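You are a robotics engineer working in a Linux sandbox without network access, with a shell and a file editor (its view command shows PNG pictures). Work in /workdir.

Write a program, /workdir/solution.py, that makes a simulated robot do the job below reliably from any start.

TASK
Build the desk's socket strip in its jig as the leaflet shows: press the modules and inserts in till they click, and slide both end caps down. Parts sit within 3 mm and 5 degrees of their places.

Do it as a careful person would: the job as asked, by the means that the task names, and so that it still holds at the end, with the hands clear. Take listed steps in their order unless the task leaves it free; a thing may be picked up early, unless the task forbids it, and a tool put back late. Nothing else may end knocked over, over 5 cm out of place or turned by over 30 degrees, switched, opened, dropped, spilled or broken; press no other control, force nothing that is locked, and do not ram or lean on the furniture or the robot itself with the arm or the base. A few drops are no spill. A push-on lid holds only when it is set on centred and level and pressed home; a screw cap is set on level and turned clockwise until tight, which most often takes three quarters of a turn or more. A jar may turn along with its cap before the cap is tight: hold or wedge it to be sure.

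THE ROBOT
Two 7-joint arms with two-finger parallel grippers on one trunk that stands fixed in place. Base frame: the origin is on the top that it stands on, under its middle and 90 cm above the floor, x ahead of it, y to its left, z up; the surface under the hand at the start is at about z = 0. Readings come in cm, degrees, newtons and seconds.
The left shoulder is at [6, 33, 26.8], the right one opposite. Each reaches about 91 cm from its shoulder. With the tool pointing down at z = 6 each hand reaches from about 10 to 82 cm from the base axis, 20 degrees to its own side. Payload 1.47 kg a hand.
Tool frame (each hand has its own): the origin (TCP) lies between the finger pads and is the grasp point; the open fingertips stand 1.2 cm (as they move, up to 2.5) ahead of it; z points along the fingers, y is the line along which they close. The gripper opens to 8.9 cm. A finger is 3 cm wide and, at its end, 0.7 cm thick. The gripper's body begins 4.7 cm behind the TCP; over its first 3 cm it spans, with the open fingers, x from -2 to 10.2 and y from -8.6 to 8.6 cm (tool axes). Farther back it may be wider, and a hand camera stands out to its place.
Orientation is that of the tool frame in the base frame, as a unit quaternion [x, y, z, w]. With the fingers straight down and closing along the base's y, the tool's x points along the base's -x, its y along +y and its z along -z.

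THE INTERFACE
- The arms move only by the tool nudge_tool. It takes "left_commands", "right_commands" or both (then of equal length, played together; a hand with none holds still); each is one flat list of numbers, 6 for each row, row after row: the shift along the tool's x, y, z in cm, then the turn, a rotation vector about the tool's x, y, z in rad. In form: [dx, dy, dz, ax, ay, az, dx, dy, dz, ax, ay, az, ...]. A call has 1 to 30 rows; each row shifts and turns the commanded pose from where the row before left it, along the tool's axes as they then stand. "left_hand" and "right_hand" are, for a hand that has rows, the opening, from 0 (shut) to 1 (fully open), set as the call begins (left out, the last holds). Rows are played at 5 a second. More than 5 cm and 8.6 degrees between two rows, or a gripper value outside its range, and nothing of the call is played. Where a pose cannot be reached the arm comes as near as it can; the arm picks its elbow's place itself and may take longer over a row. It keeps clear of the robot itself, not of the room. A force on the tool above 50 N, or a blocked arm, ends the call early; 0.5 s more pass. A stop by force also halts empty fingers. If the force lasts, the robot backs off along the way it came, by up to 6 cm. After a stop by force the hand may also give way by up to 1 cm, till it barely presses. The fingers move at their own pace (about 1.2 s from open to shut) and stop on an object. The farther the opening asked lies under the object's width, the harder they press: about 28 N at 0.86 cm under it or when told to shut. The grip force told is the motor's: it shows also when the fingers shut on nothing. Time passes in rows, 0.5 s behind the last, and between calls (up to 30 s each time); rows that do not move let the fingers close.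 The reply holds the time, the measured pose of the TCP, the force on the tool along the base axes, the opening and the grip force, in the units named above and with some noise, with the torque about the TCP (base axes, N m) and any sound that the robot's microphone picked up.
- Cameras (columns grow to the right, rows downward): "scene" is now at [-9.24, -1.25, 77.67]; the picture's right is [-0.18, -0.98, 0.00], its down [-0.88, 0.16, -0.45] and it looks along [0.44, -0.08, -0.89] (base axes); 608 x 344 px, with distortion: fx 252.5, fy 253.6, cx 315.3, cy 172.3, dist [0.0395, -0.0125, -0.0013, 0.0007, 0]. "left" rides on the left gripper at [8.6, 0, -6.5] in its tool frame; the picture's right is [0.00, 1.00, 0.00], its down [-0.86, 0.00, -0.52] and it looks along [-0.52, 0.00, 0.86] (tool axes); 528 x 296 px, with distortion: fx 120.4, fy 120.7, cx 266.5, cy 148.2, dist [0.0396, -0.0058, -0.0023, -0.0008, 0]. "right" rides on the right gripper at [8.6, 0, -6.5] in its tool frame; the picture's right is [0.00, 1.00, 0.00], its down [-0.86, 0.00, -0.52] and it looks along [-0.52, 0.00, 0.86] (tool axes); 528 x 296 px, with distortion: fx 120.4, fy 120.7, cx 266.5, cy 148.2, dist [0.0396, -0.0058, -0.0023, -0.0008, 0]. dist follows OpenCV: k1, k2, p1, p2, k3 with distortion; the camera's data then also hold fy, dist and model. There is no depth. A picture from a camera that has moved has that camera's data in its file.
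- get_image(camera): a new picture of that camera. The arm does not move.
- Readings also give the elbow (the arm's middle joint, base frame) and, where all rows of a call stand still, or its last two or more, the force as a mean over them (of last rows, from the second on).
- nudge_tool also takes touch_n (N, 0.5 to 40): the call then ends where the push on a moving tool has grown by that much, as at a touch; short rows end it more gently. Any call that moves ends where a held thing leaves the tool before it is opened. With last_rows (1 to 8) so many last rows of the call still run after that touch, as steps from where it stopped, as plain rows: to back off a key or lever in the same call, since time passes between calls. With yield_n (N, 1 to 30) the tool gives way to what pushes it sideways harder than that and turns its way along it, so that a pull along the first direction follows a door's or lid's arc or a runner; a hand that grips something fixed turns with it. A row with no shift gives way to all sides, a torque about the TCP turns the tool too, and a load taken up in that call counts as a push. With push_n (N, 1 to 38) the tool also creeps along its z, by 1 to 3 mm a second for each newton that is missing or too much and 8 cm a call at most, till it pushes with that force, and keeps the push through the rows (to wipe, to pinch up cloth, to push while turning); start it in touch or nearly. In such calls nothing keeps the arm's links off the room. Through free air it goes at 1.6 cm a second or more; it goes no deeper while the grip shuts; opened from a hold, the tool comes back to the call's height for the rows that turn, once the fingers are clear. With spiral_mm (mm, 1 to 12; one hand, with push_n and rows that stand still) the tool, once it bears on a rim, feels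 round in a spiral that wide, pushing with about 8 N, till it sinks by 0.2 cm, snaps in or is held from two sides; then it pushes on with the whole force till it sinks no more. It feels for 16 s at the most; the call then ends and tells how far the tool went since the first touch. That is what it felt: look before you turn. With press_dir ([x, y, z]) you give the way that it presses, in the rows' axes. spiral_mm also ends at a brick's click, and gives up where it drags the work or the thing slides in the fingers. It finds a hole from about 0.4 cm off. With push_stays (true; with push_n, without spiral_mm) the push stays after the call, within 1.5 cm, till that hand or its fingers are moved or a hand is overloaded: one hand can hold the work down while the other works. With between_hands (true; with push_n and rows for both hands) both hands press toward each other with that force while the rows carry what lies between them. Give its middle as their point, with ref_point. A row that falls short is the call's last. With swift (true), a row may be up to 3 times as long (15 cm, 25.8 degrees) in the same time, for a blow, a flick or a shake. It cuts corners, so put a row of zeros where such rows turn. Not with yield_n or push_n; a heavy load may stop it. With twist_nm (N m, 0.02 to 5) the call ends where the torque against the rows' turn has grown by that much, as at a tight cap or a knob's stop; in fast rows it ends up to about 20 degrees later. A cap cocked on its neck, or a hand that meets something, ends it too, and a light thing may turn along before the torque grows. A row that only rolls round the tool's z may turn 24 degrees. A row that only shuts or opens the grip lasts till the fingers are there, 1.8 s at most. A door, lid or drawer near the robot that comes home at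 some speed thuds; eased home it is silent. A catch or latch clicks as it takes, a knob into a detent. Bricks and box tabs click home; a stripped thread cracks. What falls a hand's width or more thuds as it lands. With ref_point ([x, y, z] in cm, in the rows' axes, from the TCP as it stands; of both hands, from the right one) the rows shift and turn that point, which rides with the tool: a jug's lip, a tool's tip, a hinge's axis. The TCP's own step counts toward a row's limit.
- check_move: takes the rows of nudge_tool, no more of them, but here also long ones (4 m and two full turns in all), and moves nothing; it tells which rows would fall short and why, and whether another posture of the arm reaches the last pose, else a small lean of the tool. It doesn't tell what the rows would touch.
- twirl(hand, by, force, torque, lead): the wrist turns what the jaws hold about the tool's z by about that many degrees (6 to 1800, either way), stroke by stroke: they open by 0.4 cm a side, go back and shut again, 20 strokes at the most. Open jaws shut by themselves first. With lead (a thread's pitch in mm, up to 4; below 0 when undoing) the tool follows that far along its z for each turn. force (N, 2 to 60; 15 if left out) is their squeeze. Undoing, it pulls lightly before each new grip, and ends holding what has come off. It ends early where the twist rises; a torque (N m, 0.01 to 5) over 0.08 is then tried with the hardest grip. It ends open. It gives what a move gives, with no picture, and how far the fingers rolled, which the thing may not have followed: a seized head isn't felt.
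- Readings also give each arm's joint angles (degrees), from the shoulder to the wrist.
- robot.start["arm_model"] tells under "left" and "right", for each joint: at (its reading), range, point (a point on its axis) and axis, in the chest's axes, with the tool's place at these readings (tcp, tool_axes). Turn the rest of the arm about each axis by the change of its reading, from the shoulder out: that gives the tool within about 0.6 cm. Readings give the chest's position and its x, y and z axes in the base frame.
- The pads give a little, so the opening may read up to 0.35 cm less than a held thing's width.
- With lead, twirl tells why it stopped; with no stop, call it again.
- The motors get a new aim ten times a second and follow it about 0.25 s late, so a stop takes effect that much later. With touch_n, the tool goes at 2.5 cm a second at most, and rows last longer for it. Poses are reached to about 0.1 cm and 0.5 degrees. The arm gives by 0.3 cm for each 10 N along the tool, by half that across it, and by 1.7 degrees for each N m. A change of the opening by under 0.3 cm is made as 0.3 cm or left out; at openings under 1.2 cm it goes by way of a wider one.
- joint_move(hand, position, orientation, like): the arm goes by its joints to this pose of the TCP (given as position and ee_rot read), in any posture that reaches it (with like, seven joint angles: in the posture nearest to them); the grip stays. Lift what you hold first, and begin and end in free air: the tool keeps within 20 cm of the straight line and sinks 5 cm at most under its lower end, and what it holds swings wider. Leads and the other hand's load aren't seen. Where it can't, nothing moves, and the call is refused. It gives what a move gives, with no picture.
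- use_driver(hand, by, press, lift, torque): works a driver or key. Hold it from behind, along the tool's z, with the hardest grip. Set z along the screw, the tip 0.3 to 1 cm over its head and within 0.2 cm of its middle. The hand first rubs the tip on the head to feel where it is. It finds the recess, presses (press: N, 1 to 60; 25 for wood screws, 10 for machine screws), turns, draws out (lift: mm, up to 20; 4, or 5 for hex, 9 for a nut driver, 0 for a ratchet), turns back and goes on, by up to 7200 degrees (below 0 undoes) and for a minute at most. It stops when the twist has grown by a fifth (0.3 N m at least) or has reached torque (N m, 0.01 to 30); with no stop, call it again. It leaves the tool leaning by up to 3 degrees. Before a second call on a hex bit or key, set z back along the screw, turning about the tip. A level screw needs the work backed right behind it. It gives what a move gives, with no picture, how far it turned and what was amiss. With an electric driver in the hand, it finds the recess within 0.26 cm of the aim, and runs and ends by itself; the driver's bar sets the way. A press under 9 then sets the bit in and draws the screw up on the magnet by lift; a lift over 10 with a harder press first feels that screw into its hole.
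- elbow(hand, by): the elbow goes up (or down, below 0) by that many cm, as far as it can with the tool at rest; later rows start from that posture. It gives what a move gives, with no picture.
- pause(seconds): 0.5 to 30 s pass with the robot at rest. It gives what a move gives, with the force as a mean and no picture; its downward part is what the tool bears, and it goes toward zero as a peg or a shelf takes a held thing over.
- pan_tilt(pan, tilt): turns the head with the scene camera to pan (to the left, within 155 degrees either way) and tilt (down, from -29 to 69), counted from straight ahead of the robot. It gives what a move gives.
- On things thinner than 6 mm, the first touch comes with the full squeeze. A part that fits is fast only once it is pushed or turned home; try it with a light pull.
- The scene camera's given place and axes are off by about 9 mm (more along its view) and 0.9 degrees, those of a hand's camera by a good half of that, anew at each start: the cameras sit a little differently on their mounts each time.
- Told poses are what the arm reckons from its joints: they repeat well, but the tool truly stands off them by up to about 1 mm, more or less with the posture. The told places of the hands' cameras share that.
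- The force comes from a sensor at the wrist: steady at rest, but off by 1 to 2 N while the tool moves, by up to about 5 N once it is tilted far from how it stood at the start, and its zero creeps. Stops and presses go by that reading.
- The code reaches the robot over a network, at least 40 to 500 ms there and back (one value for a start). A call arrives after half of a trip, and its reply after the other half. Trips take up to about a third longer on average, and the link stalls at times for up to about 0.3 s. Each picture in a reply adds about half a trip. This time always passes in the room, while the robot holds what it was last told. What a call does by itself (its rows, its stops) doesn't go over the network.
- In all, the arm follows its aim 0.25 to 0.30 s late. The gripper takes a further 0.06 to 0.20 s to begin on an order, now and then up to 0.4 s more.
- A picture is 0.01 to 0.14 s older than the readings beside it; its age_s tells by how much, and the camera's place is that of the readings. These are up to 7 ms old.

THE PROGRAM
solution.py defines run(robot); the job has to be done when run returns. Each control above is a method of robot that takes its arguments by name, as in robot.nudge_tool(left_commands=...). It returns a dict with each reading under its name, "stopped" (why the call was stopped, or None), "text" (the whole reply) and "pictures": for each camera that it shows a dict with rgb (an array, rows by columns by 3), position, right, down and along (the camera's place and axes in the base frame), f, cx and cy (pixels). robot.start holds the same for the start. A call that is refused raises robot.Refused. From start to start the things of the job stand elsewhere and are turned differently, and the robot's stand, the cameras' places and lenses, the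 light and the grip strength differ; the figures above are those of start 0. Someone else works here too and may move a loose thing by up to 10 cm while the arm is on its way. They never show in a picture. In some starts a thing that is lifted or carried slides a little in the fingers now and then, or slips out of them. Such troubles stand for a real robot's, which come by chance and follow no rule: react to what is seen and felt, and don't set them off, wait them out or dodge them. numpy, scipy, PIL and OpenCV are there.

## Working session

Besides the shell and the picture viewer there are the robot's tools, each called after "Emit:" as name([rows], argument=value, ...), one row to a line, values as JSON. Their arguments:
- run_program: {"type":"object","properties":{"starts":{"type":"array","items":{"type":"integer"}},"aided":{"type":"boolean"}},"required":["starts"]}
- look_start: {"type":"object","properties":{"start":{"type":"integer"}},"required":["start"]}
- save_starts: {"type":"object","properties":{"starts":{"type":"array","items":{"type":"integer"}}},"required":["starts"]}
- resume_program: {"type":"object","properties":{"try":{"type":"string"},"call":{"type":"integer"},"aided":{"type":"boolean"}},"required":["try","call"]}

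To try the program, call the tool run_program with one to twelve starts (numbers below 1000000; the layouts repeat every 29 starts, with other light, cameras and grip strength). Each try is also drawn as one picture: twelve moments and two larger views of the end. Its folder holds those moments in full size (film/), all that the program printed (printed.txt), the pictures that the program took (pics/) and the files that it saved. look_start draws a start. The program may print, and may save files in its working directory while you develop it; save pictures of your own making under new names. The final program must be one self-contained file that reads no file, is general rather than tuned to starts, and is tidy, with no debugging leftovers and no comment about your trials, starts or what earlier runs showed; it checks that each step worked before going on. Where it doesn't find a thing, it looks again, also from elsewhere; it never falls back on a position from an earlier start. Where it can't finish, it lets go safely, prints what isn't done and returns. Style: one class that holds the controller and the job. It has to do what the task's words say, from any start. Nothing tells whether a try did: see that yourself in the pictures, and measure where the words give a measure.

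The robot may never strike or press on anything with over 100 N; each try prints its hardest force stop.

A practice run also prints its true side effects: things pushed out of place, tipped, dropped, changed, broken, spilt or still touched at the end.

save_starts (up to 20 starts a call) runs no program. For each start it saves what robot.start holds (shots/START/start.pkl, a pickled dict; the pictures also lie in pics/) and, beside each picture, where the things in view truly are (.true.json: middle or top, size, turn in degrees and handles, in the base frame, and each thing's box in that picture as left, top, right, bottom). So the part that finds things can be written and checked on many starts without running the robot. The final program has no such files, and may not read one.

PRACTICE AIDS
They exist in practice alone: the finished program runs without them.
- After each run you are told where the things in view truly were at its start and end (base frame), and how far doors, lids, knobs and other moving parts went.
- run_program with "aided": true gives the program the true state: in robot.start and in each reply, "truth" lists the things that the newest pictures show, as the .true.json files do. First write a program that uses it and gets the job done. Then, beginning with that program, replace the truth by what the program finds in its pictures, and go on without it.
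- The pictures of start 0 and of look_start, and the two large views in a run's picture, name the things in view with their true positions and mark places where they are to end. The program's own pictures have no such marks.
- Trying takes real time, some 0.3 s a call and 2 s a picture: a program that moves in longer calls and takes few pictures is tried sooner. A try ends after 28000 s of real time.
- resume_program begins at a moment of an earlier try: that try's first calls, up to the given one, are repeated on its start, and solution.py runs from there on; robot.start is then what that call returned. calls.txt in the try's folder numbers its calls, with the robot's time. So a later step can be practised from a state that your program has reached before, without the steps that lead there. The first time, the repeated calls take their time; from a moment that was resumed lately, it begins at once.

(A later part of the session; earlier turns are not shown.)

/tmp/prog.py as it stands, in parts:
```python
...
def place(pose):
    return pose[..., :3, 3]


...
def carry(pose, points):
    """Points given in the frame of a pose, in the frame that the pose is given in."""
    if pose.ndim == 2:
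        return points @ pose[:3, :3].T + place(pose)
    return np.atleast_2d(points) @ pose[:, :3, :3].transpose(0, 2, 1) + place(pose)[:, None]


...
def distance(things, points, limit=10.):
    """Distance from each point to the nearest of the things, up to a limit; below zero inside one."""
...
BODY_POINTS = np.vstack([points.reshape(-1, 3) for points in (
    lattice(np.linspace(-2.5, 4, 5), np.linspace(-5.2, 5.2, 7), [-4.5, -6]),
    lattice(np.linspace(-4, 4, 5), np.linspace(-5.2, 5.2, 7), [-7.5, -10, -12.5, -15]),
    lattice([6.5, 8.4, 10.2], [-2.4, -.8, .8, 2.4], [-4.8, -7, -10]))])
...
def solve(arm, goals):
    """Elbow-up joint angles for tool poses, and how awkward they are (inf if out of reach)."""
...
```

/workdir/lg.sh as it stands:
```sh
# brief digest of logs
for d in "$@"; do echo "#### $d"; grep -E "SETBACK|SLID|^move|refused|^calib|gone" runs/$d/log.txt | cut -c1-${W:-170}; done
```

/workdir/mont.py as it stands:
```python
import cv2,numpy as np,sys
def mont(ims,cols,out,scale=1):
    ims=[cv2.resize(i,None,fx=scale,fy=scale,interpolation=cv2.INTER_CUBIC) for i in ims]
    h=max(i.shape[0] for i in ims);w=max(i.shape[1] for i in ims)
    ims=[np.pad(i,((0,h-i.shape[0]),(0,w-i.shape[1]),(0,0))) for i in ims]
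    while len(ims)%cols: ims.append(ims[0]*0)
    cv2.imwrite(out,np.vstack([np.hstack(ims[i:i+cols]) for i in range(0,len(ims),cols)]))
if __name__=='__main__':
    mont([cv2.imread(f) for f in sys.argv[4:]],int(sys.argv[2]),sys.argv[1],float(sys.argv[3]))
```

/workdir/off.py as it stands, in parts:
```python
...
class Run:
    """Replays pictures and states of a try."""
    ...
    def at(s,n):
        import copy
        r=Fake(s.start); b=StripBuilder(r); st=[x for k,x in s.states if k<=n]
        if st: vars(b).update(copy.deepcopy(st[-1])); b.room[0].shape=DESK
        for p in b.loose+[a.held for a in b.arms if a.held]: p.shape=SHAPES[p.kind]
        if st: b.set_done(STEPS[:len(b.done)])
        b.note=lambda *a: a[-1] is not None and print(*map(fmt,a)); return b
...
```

Emit:
run_program(starts=[2,5,18,19,22,16], aided=true)

```text
start 2: the program ran to its end; ended at 525 s after 337 calls; force stops 0; side effects: none; picture: runs/009_start2/film.png
truly, at the start (base frame, cm): channel end cap middle [22.0, 24.7, 3.1], turned 21.0 degrees; switch module middle [27.8, -13.5, 3.1], turned 63.0 degrees; fuse module middle [44.2, 16.9, 3.1], turned 0.0 degrees; white mains module middle [45.5, 26.9, 2.9], turned -113.0 degrees; white mains module middle [46.7, -3.5, 2.9], turned 74.0 degrees; red mains module middle [34.1, 26.8, 2.9], turned -143.0 degrees; charging module middle [38.7, 13.8, 2.9], turned 0.0 degrees; network module middle [38.3, -22.7, 2.9], turned 61.0 degrees; network insert middle [39.1, 8.5, 2.0], turned -156.0 degrees; network insert middle [38.4, -6.2, 2.0], turned 79.0 degrees; spray bottle trigger middle [73.7, 33.6, 22.5], turned to -0.0 degrees (shut 0.0, open 20.0); spray bottle middle [71.2, 36.3, 13.5], turned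 132.0 degrees; socket strip leaflet middle [61.6, 1.7, 13.3], turned -91.0 degrees; green assembly board middle [33.5, 5.0, 1.1], turned -90.0 degrees; sponge middle [43.0, 51.0, 1.6]; socket strip channel middle [26.5, 5.0, 2.6], turned -90.0 degrees
truly, at the end (base frame, cm): channel end cap middle [22.0, 24.7, 3.1], turned 21.0 degrees; channel end cap middle [16.2, -6.7, 1.3], turned -5.0 degrees; switch module middle [26.5, 16.3, 3.5], turned 90.0 degrees; fuse module middle [26.5, 14.0, 3.5], turned -90.0 degrees; white mains module middle [26.5, 6.2, 3.3], turned -91.0 degrees; white mains module middle [26.5, 10.7, 3.3], turned 90.0 degrees; red mains module middle [26.5, 1.7, 3.3], turned 89.0 degrees; charging module middle [26.4, -2.8, 5.1], turned 90.0 degrees; network module middle [38.3, -22.7, 2.9], turned 61.0 degrees; network insert middle [39.1, 8.5, 2.0], turned -156.0 degrees; network insert middle [38.4, -6.2, 2.0], turned 79.0 degrees; sponge middle [43.0, 51.0, 1.6]
truly, parts that move: spray bottle trigger turns from 0 (shut) to 20 (open) degrees: -0 at the start, -0 to -0 on the way, -0 at the end; left desk cable flap turns from 0 (shut) to 105 (open) degrees: -0 at the start, -0 to -0 on the way, -0 at the end
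Stopped: no charging module is in sight
Not done: charging module, network module, network insert, network insert, end cap, end cap
real 486 cpu 24

start 5: the program ran to its end; ended at 1290 s after 786 calls; force stops 0; side effects: none; picture: runs/009_start5/film.png
truly, at the start (base frame, cm): channel end cap middle [22.4, 18.1, 3.1], turned 151.0 degrees; channel end cap middle [37.6, -32.7, 2.8], turned 165.0 degrees; switch module middle [32.8, -17.4, 3.1], turned -83.0 degrees; fuse module middle [33.5, 4.8, 3.1], turned -80.0 degrees; white mains module middle [39.0, 24.5, 2.9], turned 107.0 degrees; white mains module middle [32.3, -10.3, 2.9], turned 74.0 degrees; red mains module middle [30.0, 15.2, 2.9], turned -132.0 degrees; charging module middle [29.1, 0.3, 2.9], turned 83.0 degrees; network module middle [18.5, -20.8, 2.9], turned 155.0 degrees; network insert middle [41.0, 3.2, 2.0], turned 58.0 degrees; network insert middle [45.6, -12.8, 0.8], turned -176.0 degrees; socket strip leaflet middle [57.0, -4.3, 13.3], turned -92.0 degrees; green assembly board middle [28.5, 0.0, 1.1], turned -90.0 degrees; spray bottle trigger middle [70.4, 36.0, 22.5], turned to -0.0 degrees (shut 0.0, open 20.0); socket strip channel middle [21.5, 0.0, 2.6], turned -90.0 degrees; sponge middle [38.0, 46.0, 1.6]
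truly, at the end (base frame, cm): channel end cap middle [21.5, 13.7, 3.1], turned 90.0 degrees; channel end cap middle [21.4, -13.9, 3.1], turned -90.0 degrees; switch module middle [21.5, 11.2, 3.5], turned -90.0 degrees; fuse module middle [21.5, 9.0, 3.5], turned 90.0 degrees; white mains module middle [21.5, 1.1, 3.3], turned 90.0 degrees; white mains module middle [21.5, 5.6, 3.3], turned 90.0 degrees; red mains module middle [21.5, -3.4, 3.3], turned -90.0 degrees; charging module middle [21.5, -6.8, 3.3], turned -90.0 degrees; network module middle [21.5, -10.2, 3.3], turned 90.0 degrees; network insert middle [21.5, -9.1, 5.1], turned 90.0 degrees; network insert middle [21.5, -11.3, 5.1], turned -89.0 degrees; sponge middle [38.0, 46.0, 1.6]
truly, parts that move: spray bottle trigger turns from 0 (shut) to 20 (open) degrees: -0 at the start, -0 to -0 on the way, -0 at the end; left desk cable flap turns from 0 (shut) to 105 (open) degrees: -0 at the start, -0 to -0 on the way, -0 at the end
The socket strip is built.
real 1208 cpu 41

start 18: the program ran to its end; ended at 693 s after 380 calls; force stops 0; side effects: none; picture: runs/009_start18/film.png
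truly, at the start (base frame, cm): channel end cap middle [25.0, 26.6, 3.1], turned 2.0 degrees; channel end cap middle [41.4, -24.2, 3.1], turned 124.0 degrees; switch module middle [37.9, -5.1, 3.1], turned 95.0 degrees; fuse module middle [43.8, 13.5, 3.1], turned -94.0 degrees; white mains module middle [42.8, 18.7, 2.9], turned 102.0 degrees; white mains module middle [40.9, 1.0, 2.9], turned -19.0 degrees; red mains module middle [35.9, 16.0, 2.9], turned 169.0 degrees; charging module middle [46.3, -8.6, 2.9], turned 173.0 degrees; network module middle [33.4, -16.9, 2.9], turned 86.0 degrees; network insert middle [45.6, 8.6, 2.0], turned -134.0 degrees; network insert middle [40.0, -9.6, 2.0], turned -155.0 degrees; spray bottle trigger middle [69.6, 42.3, 22.5], turned to -0.0 degrees (shut 0.0, open 20.0); socket strip leaflet middle [61.3, -5.7, 13.3], turned -95.0 degrees; green assembly board middle [33.5, 5.0, 1.1], turned -90.0 degrees; socket strip channel middle [26.5, 5.0, 2.6], turned -90.0 degrees; sponge middle [43.0, 51.0, 1.6]
truly, at the end (base frame, cm): channel end cap middle [26.6, -8.8, 3.1], turned -90.0 degrees; switch module middle [26.6, 16.3, 3.5], turned 90.0 degrees; fuse module middle [26.6, 14.0, 3.5], turned -90.0 degrees; white mains module middle [26.6, 6.2, 3.3], turned 90.0 degrees; white mains module middle [26.6, 10.7, 3.3], turned -90.0 degrees; red mains module middle [26.6, 1.7, 3.3], turned 91.0 degrees; charging module middle [26.6, -1.7, 3.3], turned 91.0 degrees; network module middle [26.6, -5.1, 3.3], turned 90.0 degrees; network insert middle [26.6, -6.2, 5.1], turned -91.0 degrees; network insert middle [26.6, -4.0, 5.1], turned -90.0 degrees; sponge middle [43.0, 51.0, 1.6]
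truly, parts that move: spray bottle trigger turns from 0 (shut) to 20 (open) degrees: -0 at the start, -0 to -0 on the way, -0 at the end; left desk cable flap turns from 0 (shut) to 105 (open) degrees: -0 at the start, -0 to -0 on the way, -0 at the end
The socket strip is built.
real 665 cpu 18

start 19: the program ran to its end; ended at 855 s after 586 calls; force stops 0; side effects: none; picture: runs/009_start19/film.png
truly, at the start (base frame, cm): channel end cap middle [21.6, 25.4, 3.1], turned 37.0 degrees; channel end cap middle [17.3, -29.0, 3.1], turned 20.0 degrees; switch module middle [28.6, -9.5, 3.1], turned -17.0 degrees; fuse module middle [31.4, 6.7, 3.1], turned -124.0 degrees; white mains module middle [31.3, 13.9, 2.9], turned -38.0 degrees; white mains module middle [24.3, -18.4, 2.9], turned 80.0 degrees; red mains module middle [36.9, 24.5, 2.9], turned -5.0 degrees; charging module middle [44.6, 24.1, 1.1], turned 180.0 degrees; network module middle [34.7, -24.6, 2.9], turned 140.0 degrees; network insert middle [45.3, 7.4, 0.9], turned -101.0 degrees; network insert middle [41.8, -12.1, 2.0], turned 140.0 degrees; spray bottle trigger middle [61.0, 32.5, 22.5], turned to -0.0 degrees (shut 0.0, open 20.0); socket strip leaflet middle [58.4, 0.8, 13.3], turned -92.0 degrees; green assembly board middle [28.5, 0.0, 1.1], turned -90.0 degrees; socket strip channel middle [21.5, 0.0, 2.6], turned -90.0 degrees; spray bottle middle [60.9, 36.1, 13.5], turned 92.0 degrees
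truly, at the end (base frame, cm): channel end cap middle [21.5, 13.8, 3.1], turned 90.0 degrees; channel end cap middle [21.5, -13.9, 3.1], turned -90.0 degrees; switch module middle [21.5, 11.2, 3.5], turned 90.0 degrees; fuse module middle [21.5, 9.0, 3.5], turned -90.0 degrees; white mains module middle [21.5, 5.6, 3.3], turned -90.0 degrees; white mains module middle [21.5, 1.1, 3.3], turned 90.0 degrees; red mains module middle [21.5, -3.4, 3.3], turned -90.0 degrees; charging module middle [21.5, -6.8, 3.3], turned -90.0 degrees; network module middle [21.5, -10.2, 3.3], turned 90.0 degrees; network insert middle [21.5, -11.3, 5.1], turned -90.0 degrees; network insert middle [21.5, -9.1, 5.1], turned 91.0 degrees; sponge middle [38.0, 46.0, 1.6]
truly, parts that move: spray bottle trigger turns from 0 (shut) to 20 (open) degrees: -0 at the start, -0 to -0 on the way, -0 at the end; left desk cable flap turns from 0 (shut) to 105 (open) degrees: -0 at the start, -0 to -0 on the way, -0 at the end
The socket strip is built.
real 766 cpu 29

start 22: the program ran to its end; ended at 932 s after 599 calls; force stops 0; side effects: none; picture: runs/009_start22/film.png
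truly, at the start (base frame, cm): channel end cap middle [22.5, 22.8, 2.8], turned 178.0 degrees; channel end cap middle [40.6, -39.4, 3.1], turned -167.0 degrees; switch module middle [29.5, -27.0, 3.1], turned -90.0 degrees; fuse module middle [30.9, 0.0, 3.1], turned 8.0 degrees; white mains module middle [38.7, 8.5, 2.9], turned -127.0 degrees; white mains module middle [34.8, -21.5, 2.9], turned -93.0 degrees; red mains module middle [31.5, 14.0, 2.9], turned -90.0 degrees; charging module middle [32.3, -10.8, 2.9], turned -98.0 degrees; network module middle [20.7, -34.6, 2.9], turned 115.0 degrees; network insert middle [25.0, 14.3, 2.0], turned 108.0 degrees; network insert middle [45.0, -26.6, 0.8], turned 160.0 degrees; spray bottle trigger middle [66.6, 18.0, 22.5], turned to -0.0 degrees (shut 0.0, open 20.0); socket strip leaflet middle [58.0, -8.7, 13.3], turned -95.0 degrees; green assembly board middle [28.5, -10.0, 1.1], turned -90.0 degrees; socket strip channel middle [21.5, -10.0, 2.6], turned -90.0 degrees; spray bottle middle [64.5, 21.0, 13.5], turned 124.0 degrees
truly, at the end (base frame, cm): channel end cap middle [21.5, 3.8, 3.1], turned 90.0 degrees; channel end cap middle [21.5, -23.8, 3.1], turned -90.0 degrees; switch module middle [21.5, 1.2, 3.5], turned -90.0 degrees; fuse module middle [21.5, -1.0, 3.5], turned -90.0 degrees; white mains module middle [21.5, -4.4, 3.3], turned -90.0 degrees; white mains module middle [21.5, -8.9, 3.3], turned -90.0 degrees; red mains module middle [21.5, -13.4, 3.3], turned -90.0 degrees; charging module middle [21.5, -16.8, 3.3], turned 90.0 degrees; network module middle [21.5, -20.2, 3.3], turned -90.0 degrees; network insert middle [21.5, -19.1, 5.1], turned -90.0 degrees; network insert middle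 [21.5, -21.3, 5.1], turned -90.0 degrees; sponge middle [38.0, 36.0, 1.6]
truly, parts that move: spray bottle trigger turns from 0 (shut) to 20 (open) degrees: -0 at the start, -0 to -0 on the way, -0 at the end; left desk cable flap turns from 0 (shut) to 105 (open) degrees: -0 at the start, -0 to -0 on the way, -0 at the end
The socket strip is built.
real 830 cpu 33

start 16: the program ran to its end; ended at 614 s after 375 calls; force stops 0; side effects: strip end1 is still touched; picture: runs/009_start16/film.png
truly, at the start (base frame, cm): channel end cap middle [22.7, -32.2, 3.1], turned -123.0 degrees; switch module middle [37.3, -27.2, 3.1], turned -55.0 degrees; fuse module middle [40.1, -9.3, 3.1], turned -111.0 degrees; white mains module middle [44.3, 4.0, 2.9], turned 83.0 degrees; white mains module middle [35.3, -19.3, 2.9], turned 2.0 degrees; red mains module middle [39.2, 14.1, 2.9], turned 17.0 degrees; charging module middle [47.4, -10.0, 2.9], turned 23.0 degrees; network module middle [22.6, -42.1, 2.7], turned -180.0 degrees; network insert middle [39.1, 8.5, 2.0], turned -101.0 degrees; network insert middle [48.4, -16.0, 1.2], turned 6.0 degrees; socket strip leaflet middle [62.2, -9.5, 13.3], turned -90.0 degrees; spray bottle trigger middle [71.1, 16.9, 22.5], turned to -0.0 degrees (shut 0.0, open 20.0); green assembly board middle [33.5, -10.0, 1.1], turned -90.0 degrees; socket strip channel middle [26.5, -10.0, 2.6], turned -90.0 degrees; spray bottle middle [69.9, 20.4, 13.5], turned 109.0 degrees; blue microfibre cloth middle [60.9, -60.0, 0.9], its own corners [[67.8, -50.8, 0.3], [66.8, -53.4, 2.5], [66.9, -53.8, 2.8], [67.8, -50.9, 0.1]], 14% lying open
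truly, at the end (base frame, cm): channel end cap middle [26.5, 3.7, 3.1], turned 90.0 degrees; channel end cap middle [19.5, 56.5, 33.4], turned 60.0 degrees; switch module middle [26.5, 1.2, 3.5], turned -90.0 degrees; fuse module middle [26.5, -1.0, 3.5], turned -90.0 degrees; white mains module middle [26.5, -8.9, 3.3], turned 90.0 degrees; white mains module middle [26.5, -4.4, 3.3], turned -90.0 degrees; red mains module middle [26.5, -13.4, 3.3], turned -90.0 degrees; charging module middle [26.5, -16.8, 3.3], turned 90.0 degrees; network module middle [26.5, -20.2, 3.3], turned -90.0 degrees; network insert middle [26.5, -21.3, 5.1], turned -90.0 degrees; network insert middle [26.5, -19.1, 5.1], turned 90.0 degrees
truly, parts that move: spray bottle trigger turns from 0 (shut) to 20 (open) degrees: -0 at the start, -0 to -0 on the way, -0 at the end; left desk cable flap turns from 0 (shut) to 105 (open) degrees: -0 at the start, -0 to -0 on the way, -0 at the end
Stopped: the end cap could not be fitted (there is no room to set the part down)
Not done: end cap
real 530 cpu 19
```

```bash
cd /workdir && bash lg.sh 009_start{2,5,16,18,19,22} | grep -v calib; grep -n "=====" runs/009_start2/log.txt | cut -c1-80
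```

```text
#### 009_start2
SETBACK the fingers did not get around the white mains module
SLID 0.48 40.10
SETBACK the charging module does not go all the way down
#### 009_start5
SLID 0.24 28.73
SLID 0.13 15.76
SETBACK the switch module is not in its slot
SLID 0.27 41.86
SETBACK the switch module has slid too far in the fingers
SLID 0.36 43.60
SLID 0.26 45.22
SETBACK the switch module has slid too far in the fingers
SLID 0.70 50.84
SLID 0.25 43.36
SETBACK the switch module has slid too far in the fingers
SLID 0.89 48.67
SLID 0.27 43.92
SETBACK the switch module has slid too far in the fingers
SLID 0.77 49.46
gone? network insert 0.67 5.71
SLID 0.25 38.83
SETBACK the switch module has slid too far in the fingers
SLID 0.32 39.68
SETBACK the switch module is not properly between the fingers
SLID 0.24 35.17
SETBACK the switch module has slid too far in the fingers
SLID 0.29 36.71
SLID 0.42 39.82
SETBACK the fuse module has slid too far in the fingers
SLID 1.23 61.83
move fuse module [ 33.08 -18.51   1.89] yaw 100.0 lean 89 g/a 4.0 su 0.94 sh 0.67 right axis 1 cost 9.8/0.0 tip [-0.78  0.   -1.28] z [ 0.71  0.   -0.71] to [ 28.46 -20. 
SLID 0.31 29.20
SETBACK what the fingers closed on is not as wide as the white mains module
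SLID 0.51 40.03
SETBACK the white mains module has slid too far in the fingers
SETBACK the white mains module is not properly between the fingers
SETBACK the white mains module is not properly between the fingers
SLID 0.30 0.10
refused it found no way there; nothing moved
refused it found no way there; nothing moved
SETBACK the arm found no way
refused it found no way there; nothing moved
refused it found no way there; nothing moved
refused it found no way there; nothing moved
SETBACK the arm found no way
refused it found no way there; nothing moved
move network insert [ 45.62 -12.9    0.92] yaw 3.6 lean 86 g/a 2.9 su 0.84 sh 0.95 left axis 1 cost 6.7/0.0 tip [ 0.   0.  -1.5] z [1. 0. 0.] to [ 30.88 -18.04   1.65] up
SETBACK the arm found no way
move network insert [ 29.8  -19.13   1.7 ] yaw 38.6 lean 86 g/a 3.5 su 0.90 sh 0.88 left axis 1 cost 5.6/0.0 tip [ 0.   0.  -0.4] z [ 0.91 -0.   -0.42] to [ 31.47 -17.01 
refused it found no way there; nothing moved
refused it found no way there; nothing moved
refused it found no way there; nothing moved
refused it found no way there; nothing moved
SLID 0.97 2.31
SLID 0.12 4.40
#### 009_start16
refused it found no way there; nothing moved
refused it found no way there; nothing moved
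refused it found no way there; nothing moved
refused it found no way there; nothing moved
refused it found no way there; nothing moved
refused it found no way there; nothing moved
refused it found no way there; nothing moved
refused it found no way there; nothing moved
SETBACK the arm found no way
SLID 0.86 51.01
SETBACK the end cap has slid too far in the fingers
SETBACK there is no room to set the part down
SETBACK there is no room to set the part down
SETBACK there is no room to set the part down
SETBACK there is no room to set the part down
SETBACK there is no room to set the part down
SETBACK there is no room to set the part down
SETBACK there is no room to set the part down
SETBACK there is no room to set the part down
SETBACK there is no room to set the part down
SETBACK there is no room to set the part down
#### 009_start18
SLID 0.40 0.60
SLID 0.43 46.07
SLID 0.54 41.79
SLID 0.12 5.42
refused it found no way there; nothing moved
refused it found no way there; nothing moved
refused it found no way there; nothing moved
refused it found no way there; nothing moved
refused it found no way there; nothing moved
#### 009_start19
gone? white mains module 0.00 60.42
SETBACK a part has been moved
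move charging module [44.55 24.16  1.13] yaw 0.3 lean 88 g/a 3.7 su 0.95 sh 0.92 right axis 1 cost 2.0/0.0 tip [ 0.6  0.  -0.5] z [1. 0. 0.] to [33.55 17.03  1.91] up [-1
move charging module [31.43 17.01  1.9 ] yaw 0.4 lean 88 g/a 4.1 su 0.97 sh 0.88 right axis 1 cost 4.1/0.0 tip [ 0.08 -0.   -1.75] z [ 0.91 -0.   -0.42] to [31.48 17.03  
refused it found no way there; nothing moved
refused it found no way there; nothing moved
move network insert [45.31  7.4   0.95] yaw 69.1 lean 84 g/a 3.0 su 0.83 sh 0.94 right axis 0 cost 1.7/0.0 tip [ 0.   -0.6   0.15] z [ 0. -1.  0.] to [32.64 16.82  1.75] 
move network insert [31.3  17.15  1.77] yaw 76.7 lean 84 g/a 3.5 su 0.89 sh 0.95 right axis 0 cost 4.7/0.0 tip [-0.   -0.27 -0.53] z [-0.   -0.91 -0.42] to [31.48 17.03  
refused it found no way there; nothing moved
refused it found no way there; nothing moved
refused it found no way there; nothing moved
refused it found no way there; nothing moved
refused it found no way there; nothing moved
refused it found no way there; nothing moved
refused it found no way there; nothing moved
refused it found no way there; nothing moved
refused it found no way there; nothing moved
refused it found no way there; nothing moved
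refused it found no way there; nothing moved
refused it found no way there; nothing moved
refused it found no way there; nothing moved
refused it found no way there; nothing moved
SETBACK the arm found no way
refused it found no way there; nothing moved
refused it found no way there; nothing moved
SETBACK the arm found no way
refused it found no way there; nothing moved
refused it found no way there; nothing moved
refused it found no way there; nothing moved
refused it found no way there; nothing moved
refused it found no way there; nothing moved
refused it found no way there; nothing moved
refused it found no way there; nothing moved
refused it found no way there; nothing moved
SETBACK the arm found no way
refused it found no way there; nothing moved
refused it found no way there; nothing moved
refused it found no way there; nothing moved
refused it found no way there; nothing moved
refused it found no way there; nothing moved
SETBACK the arm found no way
move end cap [ 17.29 -29.08   3.16] yaw 19.8 lean 0 g/a 4.2 su 0.99 sh 0.74 left axis 1 cost 3.4/0.0 tip [-1.31 -0.   -1.03] z [-0.71 -0.   -0.71] to [ 31.5  -16.97   5.3
#### 009_start22
refused it found no way there; nothing moved
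refused it found no way there; nothing moved
refused it found no way there; nothing moved
refused it found no way there; nothing moved
refused it found no way there; nothing moved
refused it found no way there; nothing moved
refused it found no way there; nothing moved
refused it found no way there; nothing moved
refused it found no way there; nothing moved
refused it found no way there; nothing moved
SETBACK the arm found no way
refused it found no way there; nothing moved
refused it found no way there; nothing moved
refused it found no way there; nothing moved
refused it found no way there; nothing moved
refused it found no way there; nothing moved
refused it found no way there; nothing moved
refused it found no way there; nothing moved
refused it found no way there; nothing moved
SETBACK the arm found no way
move network insert [ 44.92 -26.55   0.94] yaw -19.2 lean 84 g/a 3.1 su 0.85 sh 0.90 left axis 1 cost 7.9/0.0 tip [-0.39  0.   -0.01] z [0.71 0.   0.71] to [31.31 15.87  
SLID 0.39 41.59
move network insert [30.09 14.93  1.73] yaw 38.6 lean 86 g/a 3.6 su 0.91 sh 0.90 left axis 1 cost 5.5/0.0 tip [ 0.   0.  -0.4] z [ 0.91 -0.   -0.42] to [ 33.51 -17.88   3
refused it found no way there; nothing moved
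refused it found no way there; nothing moved
refused it found no way there; nothing moved
refused it found no way there; nothing moved
refused it found no way there; nothing moved
refused it found no way there; nothing moved
refused it found no way there; nothing moved
refused it found no way there; nothing moved
refused it found no way there; nothing moved
refused it found no way there; nothing moved
refused it found no way there; nothing moved
SETBACK the arm found no way
refused it found no way there; nothing moved
refused it found no way there; nothing moved
SETBACK the arm found no way
refused it found no way there; nothing moved
SETBACK the arm found no way
refused it found no way there; nothing moved
refused it found no way there; nothing moved
refused it found no way there; nothing moved
refused it found no way there; nothing moved
refused it found no way there; nothing moved
refused it found no way there; nothing moved
SETBACK the arm found no way
refused it found no way there; nothing moved
refused it found no way there; nothing moved
SETBACK the arm found no way
refused it found no way there; nothing moved
refused it found no way there; nothing moved
SETBACK the arm found no way
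refused it found no way there; nothing moved
refused it found no way there; nothing moved
SETBACK the arm found no way
refused it found no way there; nothing moved
refused it found no way there; nothing moved
SETBACK the arm found no way
refused it found no way there; nothing moved
refused it found no way there; nothing moved
refused it found no way there; nothing moved
refused it found no way there; nothing moved
57:===== switch module call 43 cpu 8.30 missing {}
95:===== fuse module call 69 cpu 8.80 missing {}
133:===== white mains module call 95 cpu 9.27 missing {}
171:===== white mains module call 121 cpu 9.74 missing {}
186:===== white mains module call 131 cpu 9.97 missing {'white mains module': 1}
237:===== red mains module call 168 cpu 11.32 missing {}
275:===== charging module call 194 cpu 11.77 missing {}
336:===== charging module call 236 cpu 13.37 missing {'charging module': 1}
```

```bash
cd /workdir && for s in 2 5 16 18 22; do echo "## $s"; grep -E "^load|SLID|^truth| pic " runs/009_start$s/log.txt | grep -B2 -A1 SLID | grep -v "^--" | grep -v SLID | tr '\n' ' ' | sed 's/  \./\n/g' | sed -E 's/ +/ /g; s/ module//' | cut -c1-170; done
```

```text
## 2

219 pic 54 load 0.55 6.17 0.50 [0.23 0. 0.42] -40.10 truth charging [26.52 -2.82 8.38] yaw 89.8 lean 40 [26.5, -1.7, 8.2] 90.00 0 
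## 5

54 pic 21 load 0.28 3.32 -1.65 [ 0.21 0. -0.11] -28.73 truth switch [21.58 10.59 10.82] yaw -90.2 lean 28 [21.6, 11.4, 10.4] 90.00 0 
56 pic 22 load 0.72 4.97 -2.88 [0.13 0. 0.04] -15.76 truth switch [21.58 10.63 8.63] yaw -90.2 lean 16 [21.6, 11.9, 8.5] 90.00 28 
88 pic 30 load 0.52 4.33 -3.38 [ 0.25 -0. -0.1 ] -41.86 truth switch [21.54 10.22 11.08] yaw 89.8 lean 42 [21.6, 11.3, 10.5] 90.00 0 
90 pic 31 load 0.55 18.98 8.05 [-0.36 -0. 0.03] 43.60 truth switch [ 33.3 -20.03 10.71] yaw 100.0 lean 43 [33.4, -20.0, 10.7] 101.00 41 
116 pic 39 load 0.63 3.28 -0.12 [ 0.25 0. -0.09] -45.22 truth switch [21.52 10.11 11.15] yaw -90.2 lean 45 [21.5, 11.2, 10.4] -90.00 0 
118 pic 40 load 0.47 70.00 12.65 [-0.63 0. 0.3 ] 50.84 truth switch [ 38.68 -18.91 10.49] yaw -100.1 lean 51 [38.7, -18.9, 10.6] -100.00 45 
144 pic 48 load 0.39 5.31 -4.59 [0.25 0. 0. ] -43.36 truth switch [21.51 10.18 11.02] yaw -90.2 lean 43 [21.5, 11.3, 10.4] 90.00 0 
147 pic 49 load 0.56 49.49 8.19 [-0.76 -0. 0.46] 48.67 truth switch [ 33.26 -19.89 10.25] yaw -80.0 lean 49 [33.3, -19.9, 10.7] 100.00 43 
173 pic 57 load 0.57 3.86 -3.10 [ 0.24 -0. -0.12] -43.92 truth switch [21.54 10.13 11.1 ] yaw -90.1 lean 44 [21.5, 11.2, 10.4] -90.00 0 
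175 pic 58 load 0.38 70.88 11.38 [-0.68 0. 0.36] 49.46 truth switch [ 38.65 -18.92 10.4 ] yaw -99.9 lean 49 [38.7, -18.9, 10.6] -100.00 44 
201 pic 66 load 0.41 4.46 -3.32 [0.25 0. 0.04] -38.83 truth switch [21.53 10.21 10.85] yaw -90.2 lean 39 [21.5, 11.3, 10.4] 90.00 1 
203 pic 67 load 0.66 24.09 13.31 [-0.32 -0. 0.01] 39.68 truth switch [ 33.32 -20.1 10.67] yaw -79.9 lean 39 [33.4, -20.1, 10.6] 100.00 39 
256 pic 83 load 0.33 4.35 0.71 [ 0.24 -0. -0.04] -35.17 truth switch [21.62 10.3 10.88] yaw 89.8 lean 35 [21.6, 11.2, 10.5] 90.00 0 
258 pic 84 load 0.65 21.84 10.78 [-0.29 -0. -0. ] 36.71 truth switch [ 33.26 -20.14 10.68] yaw 100.1 lean 37 [33.3, -20.1, 10.6] 100.00 35 
310 pic 96 load 0.70 12.47 6.27 [ 0.25 -0. 0.34] -39.82 truth fuse [21.49 7.96 10.62] yaw 90.0 lean 40 [21.5, 9.0, 10.5] -90.00 0 
313 pic 97 load 0.43 48.15 24.34 [-0.91 0. 0.83] 61.83 truth fuse [ 33.24 -19.62 10.22] yaw 100.0 lean 62 [33.4, -20.3, 11.0] -80.00 39 
343 pic 105 load 0.62 43.13 28.15 [-0.01 -0. -0.31] -29.20 truth fuse [ 27.83 -19.75 10.96] yaw 159.9 lean 29 [27.3, -19.5, 10.8] -21.00 26 
444 pic 128 load 0.26 17.98 6.76 [ 0.23 -0. -0.46] -40.03 truth white mains [21.5 -0.09 11.25] yaw 89.7 lean 40 [21.5, 1.0, 10.2] 90.00 0 
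468 pic 136 load 0.84 22.53 14.72 [ 0. -0. 0.3] -0.10 truth white mains [21.46 0.99 10. ] yaw 89.8 lean 0 [21.5, 1.0, 9.9] 90.00 0 
653 pic 174 load 0.80 6.70 3.21 [ 0.87 -0. -0.42] 2.31 truth network insert [ 31.44 -17.01 10.33] yaw -119.8 lean 2 [31.3, -17.3, 9.2] -120.00 1 
758 pic 200 load 0.82 74.25 68.72 [-0.04 0. 0.11] 4.40 truth end cap [ 21.46 -13.68 10.39] yaw -90.3 lean 4 [21.5, -13.7, 10.0] -90.00 2 
## 16

364 pic 80 load 0.50 45.23 28.42 [-0.18 0. 0.84] -51.01 truth end cap [ 26.46 -22.16 10.48] yaw -89.9 lean 51 [26.5, -23.7, 10.3] -90.00 0 
## 18

133 pic 33 load 1.03 35.81 21.89 [-0. 0. 0.4] 0.60 truth white mains [26.44 6.17 9.94] yaw 90.2 lean 1 [26.5, 6.1, 9.9] 90.00 0 
198 pic 47 load 0.48 11.23 4.67 [0.23 0. 0.37] -46.07 truth charging [26.55 -2.87 8.66] yaw -89.7 lean 46 [26.6, -1.6, 8.4] 90.00 0 
205 pic 48 load 0.54 54.18 23.13 [ 0.2 0. -0.5] 41.79 truth charging [25.27 -0.57 10.82] yaw -88.1 lean 42 [25.2, -0.5, 10.6] 91.00 47 
207 pic 49 load 0.50 5.30 4.89 [-0.04 0. -0.12] 5.42 truth charging [26.58 -1.46 8.55] yaw -89.6 lean 5 [26.6, -1.8, 8.3] 90.00 4 
## 22

305 pic 64 load 0.46 4.89 3.00 [-0.39 0. -0.04] 41.59 truth network insert [30.42 15.09 8.06] yaw 40.2 lean 48 [30.5, 15.2, 9.0] 14.00 91 
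```

```bash
cd /workdir && cat > t8.py <<'E'
from off import *
for nm in sys.argv[1:]:
    R=Run(nm); b=R.at(10**6); print(nm)
    for arm,pose in b.failed:
        j,s=solve(arm,pose); cam_=place(pose@arm.camera)
        print(' ',arm.name,place(pose),'z',pose[:3,2],'cam',cam_,'r sh %.1f %.1f'%(norm((place(pose)-arm.points[0])[:2]),norm((cam_-arm.points[0])[:2])),j[0].round(),'col gap',[round(float(distance([a.column],carry(pose,BODY_POINTS),30.).min()),1) for a in b.arms])
E
python3 t8.py 009_start{5,16,19,22}; grep -A22 "=====" runs/009_start19/log.txt | grep -v " pic " | sed -n '/===== end cap/,$p' | cut -c1-120 | head -70
```

```text
009_start5
  left [ 18.48 -20.79  10.49] z [-0.  0. -1.] cam [ 26.29 -24.43  17.03] r sh 55.2 60.9 [ 77.  24.   0. 107.   0.  49.  52.] col gap [30.0, 4.9]
  left [ 18.48 -20.79  10.49] z [-0.  0. -1.] cam [ 10.68 -17.15  17.03] r sh 55.2 50.4 [  77.   24.    0.  107.    0.   49. -128.] col gap [30.0, 4.9]
  left [  8.91 -16.33  11.91] z [-0.38  0.18 -0.91] cam [ 18.48 -20.79  14.2 ] r sh 49.4 55.2 [ 78.  23.   0. 105.  21.  69.  42.] col gap [30.0, 4.6]
  left [ 31.67 -16.68  11.57] z [-0. -0. -1.] cam [35.96 -9.21 18.11] r sh 55.9 51.8 [ 63.  24.   0. 105.   0.  52. 123.] col gap [30.0, 18.1]
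009_start16
  left [ 23.73 -30.06   9.75] z [-0. -0. -1.] cam [ 27.34 -22.23  16.3 ] r sh 65.5 59.2 [ 74.  44.   0.  75.   0.  61. 139.] col gap [30.0, 4.9]
  left [ 22.6  -28.03   9.75] z [ 0. -0. -1.] cam [ 14.65 -24.69  16.3 ] r sh 63.2 58.3 [  75.   39.    0.   83.    0.   58. -128.] col gap [30.0, 2.7]
  left [ 22.72 -32.2   10.45] z [ 0.  0. -1.] cam [ 18.02 -39.42  17.  ] r sh 67.3 73.4 [ 76.  48.   0.  67.   0.  65. -48.] col gap [30.0, 3.7]
009_start19
  right [21.05 27.68  9.85] z [ 0. -0. -1.] cam [19.09 36.15 16.3 ] r sh 62.5 70.4 [ 76.  38.   0.  86.  -0.  57. -27.] col gap [3.0, 30.0]
  right [17.37 22.27 11.45] z [-0. -0. -1.] cam [24.29 27.53 17.9 ] r sh 56.4 63.2 [ 78.  25.   0. 103.  -0.  52.  41.] col gap [3.7, 30.0]
  right [21.53 25.42 10.45] z [-0. -0. -1.] cam [28.44 30.68 16.9 ] r sh 60.5 67.5 [75. 33.  0. 92. -0. 55. 38.] col gap [4.4, 30.0]
  right [21.53 25.42 10.45] z [-0. -0. -1.] cam [14.61 20.17 16.9 ] r sh 60.5 53.9 [  75.   33.    0.   92.   -0.   55. -142.] col gap [4.4, 30.0]
  right [16.59 21.68 11.88] z [-0.34 -0.25 -0.91] cam [25.03 28.08 14.05] r sh 55.7 64.0 [73. 40.  0. 78. 15. 83. 32.] col gap [3.8, 30.0]
  left [ 19.42 -28.14   9.77] z [-0. -0. -1.] cam [ 27.44 -24.81  16.3 ] r sh 62.6 61.7 [ 78.  38.   0.  86.   0.  57. 100.] col gap [30.0, 3.8]
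  left [ 17.67 -28.94  10.88] z [-0.4  -0.14 -0.91] cam [ 27.68 -25.36  13.13] r sh 63.0 62.3 [72. 38.  0. 86. 29. 59. 75.] col gap [30.0, 5.4]
  left [ 17.29 -29.08  10.45] z [ 0. -0. -1.] cam [ 25.46 -26.16  16.98] r sh 63.1 62.3 [80. 38.  0. 83.  0. 58. 99.] col gap [30.0, 1.5]
009_start22
  left [ 20.71 -34.58  10.49] z [ 0.  0. -1.] cam [ 24.43 -42.39  17.01] r sh 69.2 77.6 [78. 54.  0. 57. -0. 70. 13.] col gap [30.0, 1.8]
  left [ 20.71 -34.58  10.49] z [ 0.  0. -1.] cam [ 16.99 -26.77  17.01] r sh 69.2 60.8 [  78.   54.    0.   57.   -0.   70. -167.] col gap [30.0, 1.8]
  right [20.17 22.01  9.83] z [ 0.  0. -1.] cam [12.05 19.08 16.3 ] r sh 56.8 52.4 [  76.   27.    0.  103.    0.   50. -124.] col gap [4.9, 30.0]
  right [22.43 24.5  11.06] z [-0.01 -0.2  -0.98] cam [13.84 26.01 17.42] r sh 59.8 59.5 [  75.   41.    0.   76.   -3.   74. -102.] col gap [1.0, 30.0]
  right [22.43 24.5  11.06] z [-0.01 -0.2  -0.98] cam [31.12 25.57 17.38] r sh 59.8 63.7 [75. 41.  0. 76. -3. 74. 78.] col gap [6.2, 30.0]
  left [ 21.43 -24.15  10.67] z [ 0. -0. -1.] cam [ 21.4  -15.5   17.19] r sh 59.2 50.9 [ 75.  31.   0.  96.  -0.  54. 165.] col gap [30.0, 4.8]
  left [ 18.48 -20.93   9.78] z [-0. -0. -1.] cam [ 21.32 -12.76  16.3 ] r sh 55.4 48.3 [ 77.  24.   0. 107.  -0.  49. 148.] col gap [30.0, 5.3]
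  left [ 22.86 -25.65   9.78] z [-0.  0. -1.] cam [ 28.04 -32.57  16.3 ] r sh 61.0 69.2 [74. 35.  0. 91. -0. 55. 21.] col gap [30.0, 6.2]
  left [ 19.22 -23.05   9.78] z [ 0. -0. -1.] cam [ 10.96 -20.5   16.3 ] r sh 57.6 53.7 [  77.   28.    0.  101.   -0.   51. -121.] col gap [30.0, 3.5]
  left [ 21.43 -24.15  10.67] z [-0.  0. -1.] cam [ 21.46 -32.8   17.19] r sh 59.2 67.6 [ 75.  31.   0.  96.  -0.  54. -15.] col gap [30.0, 4.8]
  left [ 21.43 -24.15  10.67] z [ 0. -0. -1.] cam [ 21.4  -15.5   17.19] r sh 59.2 50.9 [ 75.  31.   0.  96.  -0.  54. 165.] col gap [30.0, 4.8]
  left [ 21.43 -24.15  10.67] z [-0.  0. -1.] cam [ 21.46 -32.8   17.19] r sh 59.2 67.6 [ 75.  31.   0.  96.  -0.  54. -15.] col gap [30.0, 4.8]
  left [ 21.43 -24.15  10.67] z [ 0. -0. -1.] cam [ 21.4  -15.5   17.19] r sh 59.2 50.9 [ 75.  31.   0.  96.  -0.  54. 165.] col gap [30.0, 4.8]
  left [ 21.43 -24.15  10.67] z [-0.  0. -1.] cam [ 21.46 -32.8   17.19] r sh 59.2 67.6 [ 75.  31.   0.  96.  -0.  54. -15.] col gap [30.0, 4.8]
===== end cap call 440 cpu 22.55 missing {}
study [21.5  25.42  3.19]
  .441 t668.6 nudge r [21.4, -11.68, 10.61] F[0.6, 1.0, 0.1] w8.88/0.0 {'right_hand': 1.0}  
  .442 t671.0 joint r [23.12, 23.89, 9.91] F[0.6, 0.1, 0.0] w8.88/0.0   
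  .444 t673.3 joint r [23.55, 26.62, 9.92] F[0.1, 0.1, -0.3] w8.88/0.1   
refused it found no way there; nothing moved
refused it found no way there; nothing moved
  .446 t674.6 joint r [24.19, 22.74, 13.98] F[0.4, 0.0, 0.6] w8.88/0.1   
refused it found no way there; nothing moved
  .447 t675.6 joint r [24.89, 18.8, 17.99] F[0.4, 0.6, 0.3] w8.88/0.0   
refused it found no way there; nothing moved
  .448 t677.9 joint r [23.7, 15.92, 21.81] F[0.6, 0.3, -0.1] w8.88/0.1   
refused it found no way there; nothing moved
  .449 t679.8 joint r [22.86, 22.35, 9.84] F[0.4, 0.2, -0.1] w8.88/0.1   
  .451 t682.1 joint r [23.1, 21.71, 9.87] F[0.1, 0.1, -0.1] w8.88/0.1   
[21.47 25.52  1.5 ] 0.65 end cap [21.53 25.42  3.13] yaw 36.9 lean 0 g/a 4.2 su 0.97 sh 0.81
part end cap [21.53 25.42  3.13] yaw 36.9 lean 0 g/a 4.2 su 0.97 sh 0.81
fit right axis 1 cost 0.5/0.8 tip [ 0.  -0.  -1.8] z [ 0. -0. -1.]
  .453 t683.9 nudge r [23.08, 21.66, 9.87] F[0.1, 0.1, -0.1] w6.48/0.1 {'right_hand': 0.73}  
--
===== end cap call 457 cpu 23.76 missing {}
part end cap [21.53 25.42  3.13] yaw 36.9 lean 0 g/a 4.2 su 0.97 sh 0.81
fit right axis 1 cost 0.4/1.4 tip [ 0.   0.  -1.8] z [ 0.  0. -1.]
  .458 t696.6 joint r [28.44, 30.65, 11.45] F[0.0, 0.1, 0.0] w6.48/0.0   
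refused it found no way there; nothing moved
  .460 t698.2 joint r [22.37, 21.49, 14.43] F[0.7, 0.2, 0.4] w6.48/0.0   
refused it found no way there; nothing moved
SETBACK the arm found no way
===== end cap call 460 cpu 23.88 missing {}
part end cap [21.53 25.42  3.13] yaw 36.9 lean 0 g/a 4.2 su 0.97 sh 0.81
fit right axis 1 cost 2.9/3.3 tip [-0.55 -0.   -1.68] z [-0.42 -0.   -0.91]
  .461 t702.8 joint r [18.06, 17.97, 15.82] F[-0.1, 0.0, -0.2] w6.48/0.1   
refused it found no way there; nothing moved
  .462 t704.3 joint r [21.85, 25.65, 10.82] F[0.2, 0.3, -0.5] w6.48/0.1   
approach 1 0.93 [0.01 0.02 0.  ] 0.01 end cap [21.53 25.45  3.13] yaw 36.9 lean 0 g/a 4.2 su 0.97 sh 0.81
  .464 t707.0 nudge r [21.89, 25.68, 6.33] F[0.0, 0.3, -0.1] w6.48/0.2 {'touch_n': 4}  
  .465 t708.4 nudge r [21.9, 25.71, 5.76] F[0.0, 0.0, 0.1] w6.48/0.1 {'touch_n': 4}  
  .466 t710.2 nudge r [21.9, 25.72, 5.78] F[0.0, 0.1, 0.0] w5.19/27.2 {'right_hand': 0.0}  
  .467 t713.7 nudge r [21.89, 25.8, 13.13] F[-0.1, 0.3, -0.7] w5.19/27.4 {'touch_n': 18}  
  .468 t715.4 joint r [21.47, 14.14, 13.12] F[0.0, 0.0, -0.5] w5.19/26.9   
load 1.04 96.03 96.17 [-0.01  0.    0.  ] 0.66
truth end cap [21.47 13.68 10.47] yaw 89.9 lean 0 [21.5, 13.7, 10.4] 90.00 0
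  .470 t717.0 nudge r [21.46, 14.3, 11.23] F[-0.3, 0.2, -0.6] w5.19/27.6 {'touch_n': 5}  
load 1.04 100.51 100.61 [-0.01 -0.   -0.01] 0.36
truth end cap [21.46 13.84  8.58] yaw 89.9 lean 0 [21.4, 13.9, 8.5] 90.00 0
strip 0.78 [21.45 -0.    4.4 ]
  .472 t718.8 nudge r [21.38, 14.17, 10.57] F[0.0, 0.2, -0.3] w5.19/26.7 {'touch_n': 4}  
  .473 t720.4 nudge r [21.48, 14.16, 9.57] F[0.0, 0.5, -0.6] w5.19/27.6 {'touch_n': 4}  
--
===== end cap call 482 cpu 24.59 missing {}
study [ 17.29 -29.05   3.14]
  .483 t738.3 joint r [22.55, -45.53, 38.01] F[0.3, 1.1, -0.1] w3.21/0.0   
  .484 t739.6 joint r [20.01, -57.23, 36.02] F[0.4, 1.3, -0.3] w3.21/0.0   
  .485 t743.7 joint l [24.9, -12.6, 21.73] F[0.3, 0.1, -0.1] w8.88/0.1   
  .486 t745.2 joint l [22.41, -24.29, 9.72] F[0.1, 0.1, 0.0] w8.88/0.1   
  .488 t746.5 joint l [23.19, -20.38, 13.75] F[0.3, 0.1, 0.0] w8.88/0.1   
refused it found no way there; nothing moved
  .489 t752.2 joint l [22.47, -16.54, 21.78] F[-0.3, 0.0, 0.1] w8.88/0.0   
refused it found no way there; nothing moved
  .490 t755.3 joint l [24.44, -28.72, 9.77] F[0.0, 0.1, -0.1] w8.88/0.1   
[ 17.01 -28.98   1.5 ] 0.64 end cap [ 17.29 -29.08   3.16] yaw 19.8 lean 0 g/a 4.2 su 0.99 sh 0.74
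part end cap [ 17.29 -29.08   3.16] yaw 19.8 lean 0 g/a 4.2 su 0.99 sh 0.74
fit left axis 1 cost 1.9/1.9 tip [-0.55 -0.   -1.68] z [-0.42 -0.   -0.91]
  .492 t757.2 nudge l [24.42, -28.71, 9.79] F[0.3, 0.1, -0.1] w6.48/0.2 {'left_hand': 0.73}  
  .493 t759.9 joint l [19.73, -34.61, 11.91] F[0.3, -0.2, -0.1] w6.48/0.0   
refused it found no way there; nothing moved
refused it found no way there; nothing moved
  .495 t761.2 joint l [20.58, -30.69, 15.92] F[-0.3, 0.0, 0.0] w6.48/0.1   
refused it found no way there; nothing moved
--
```

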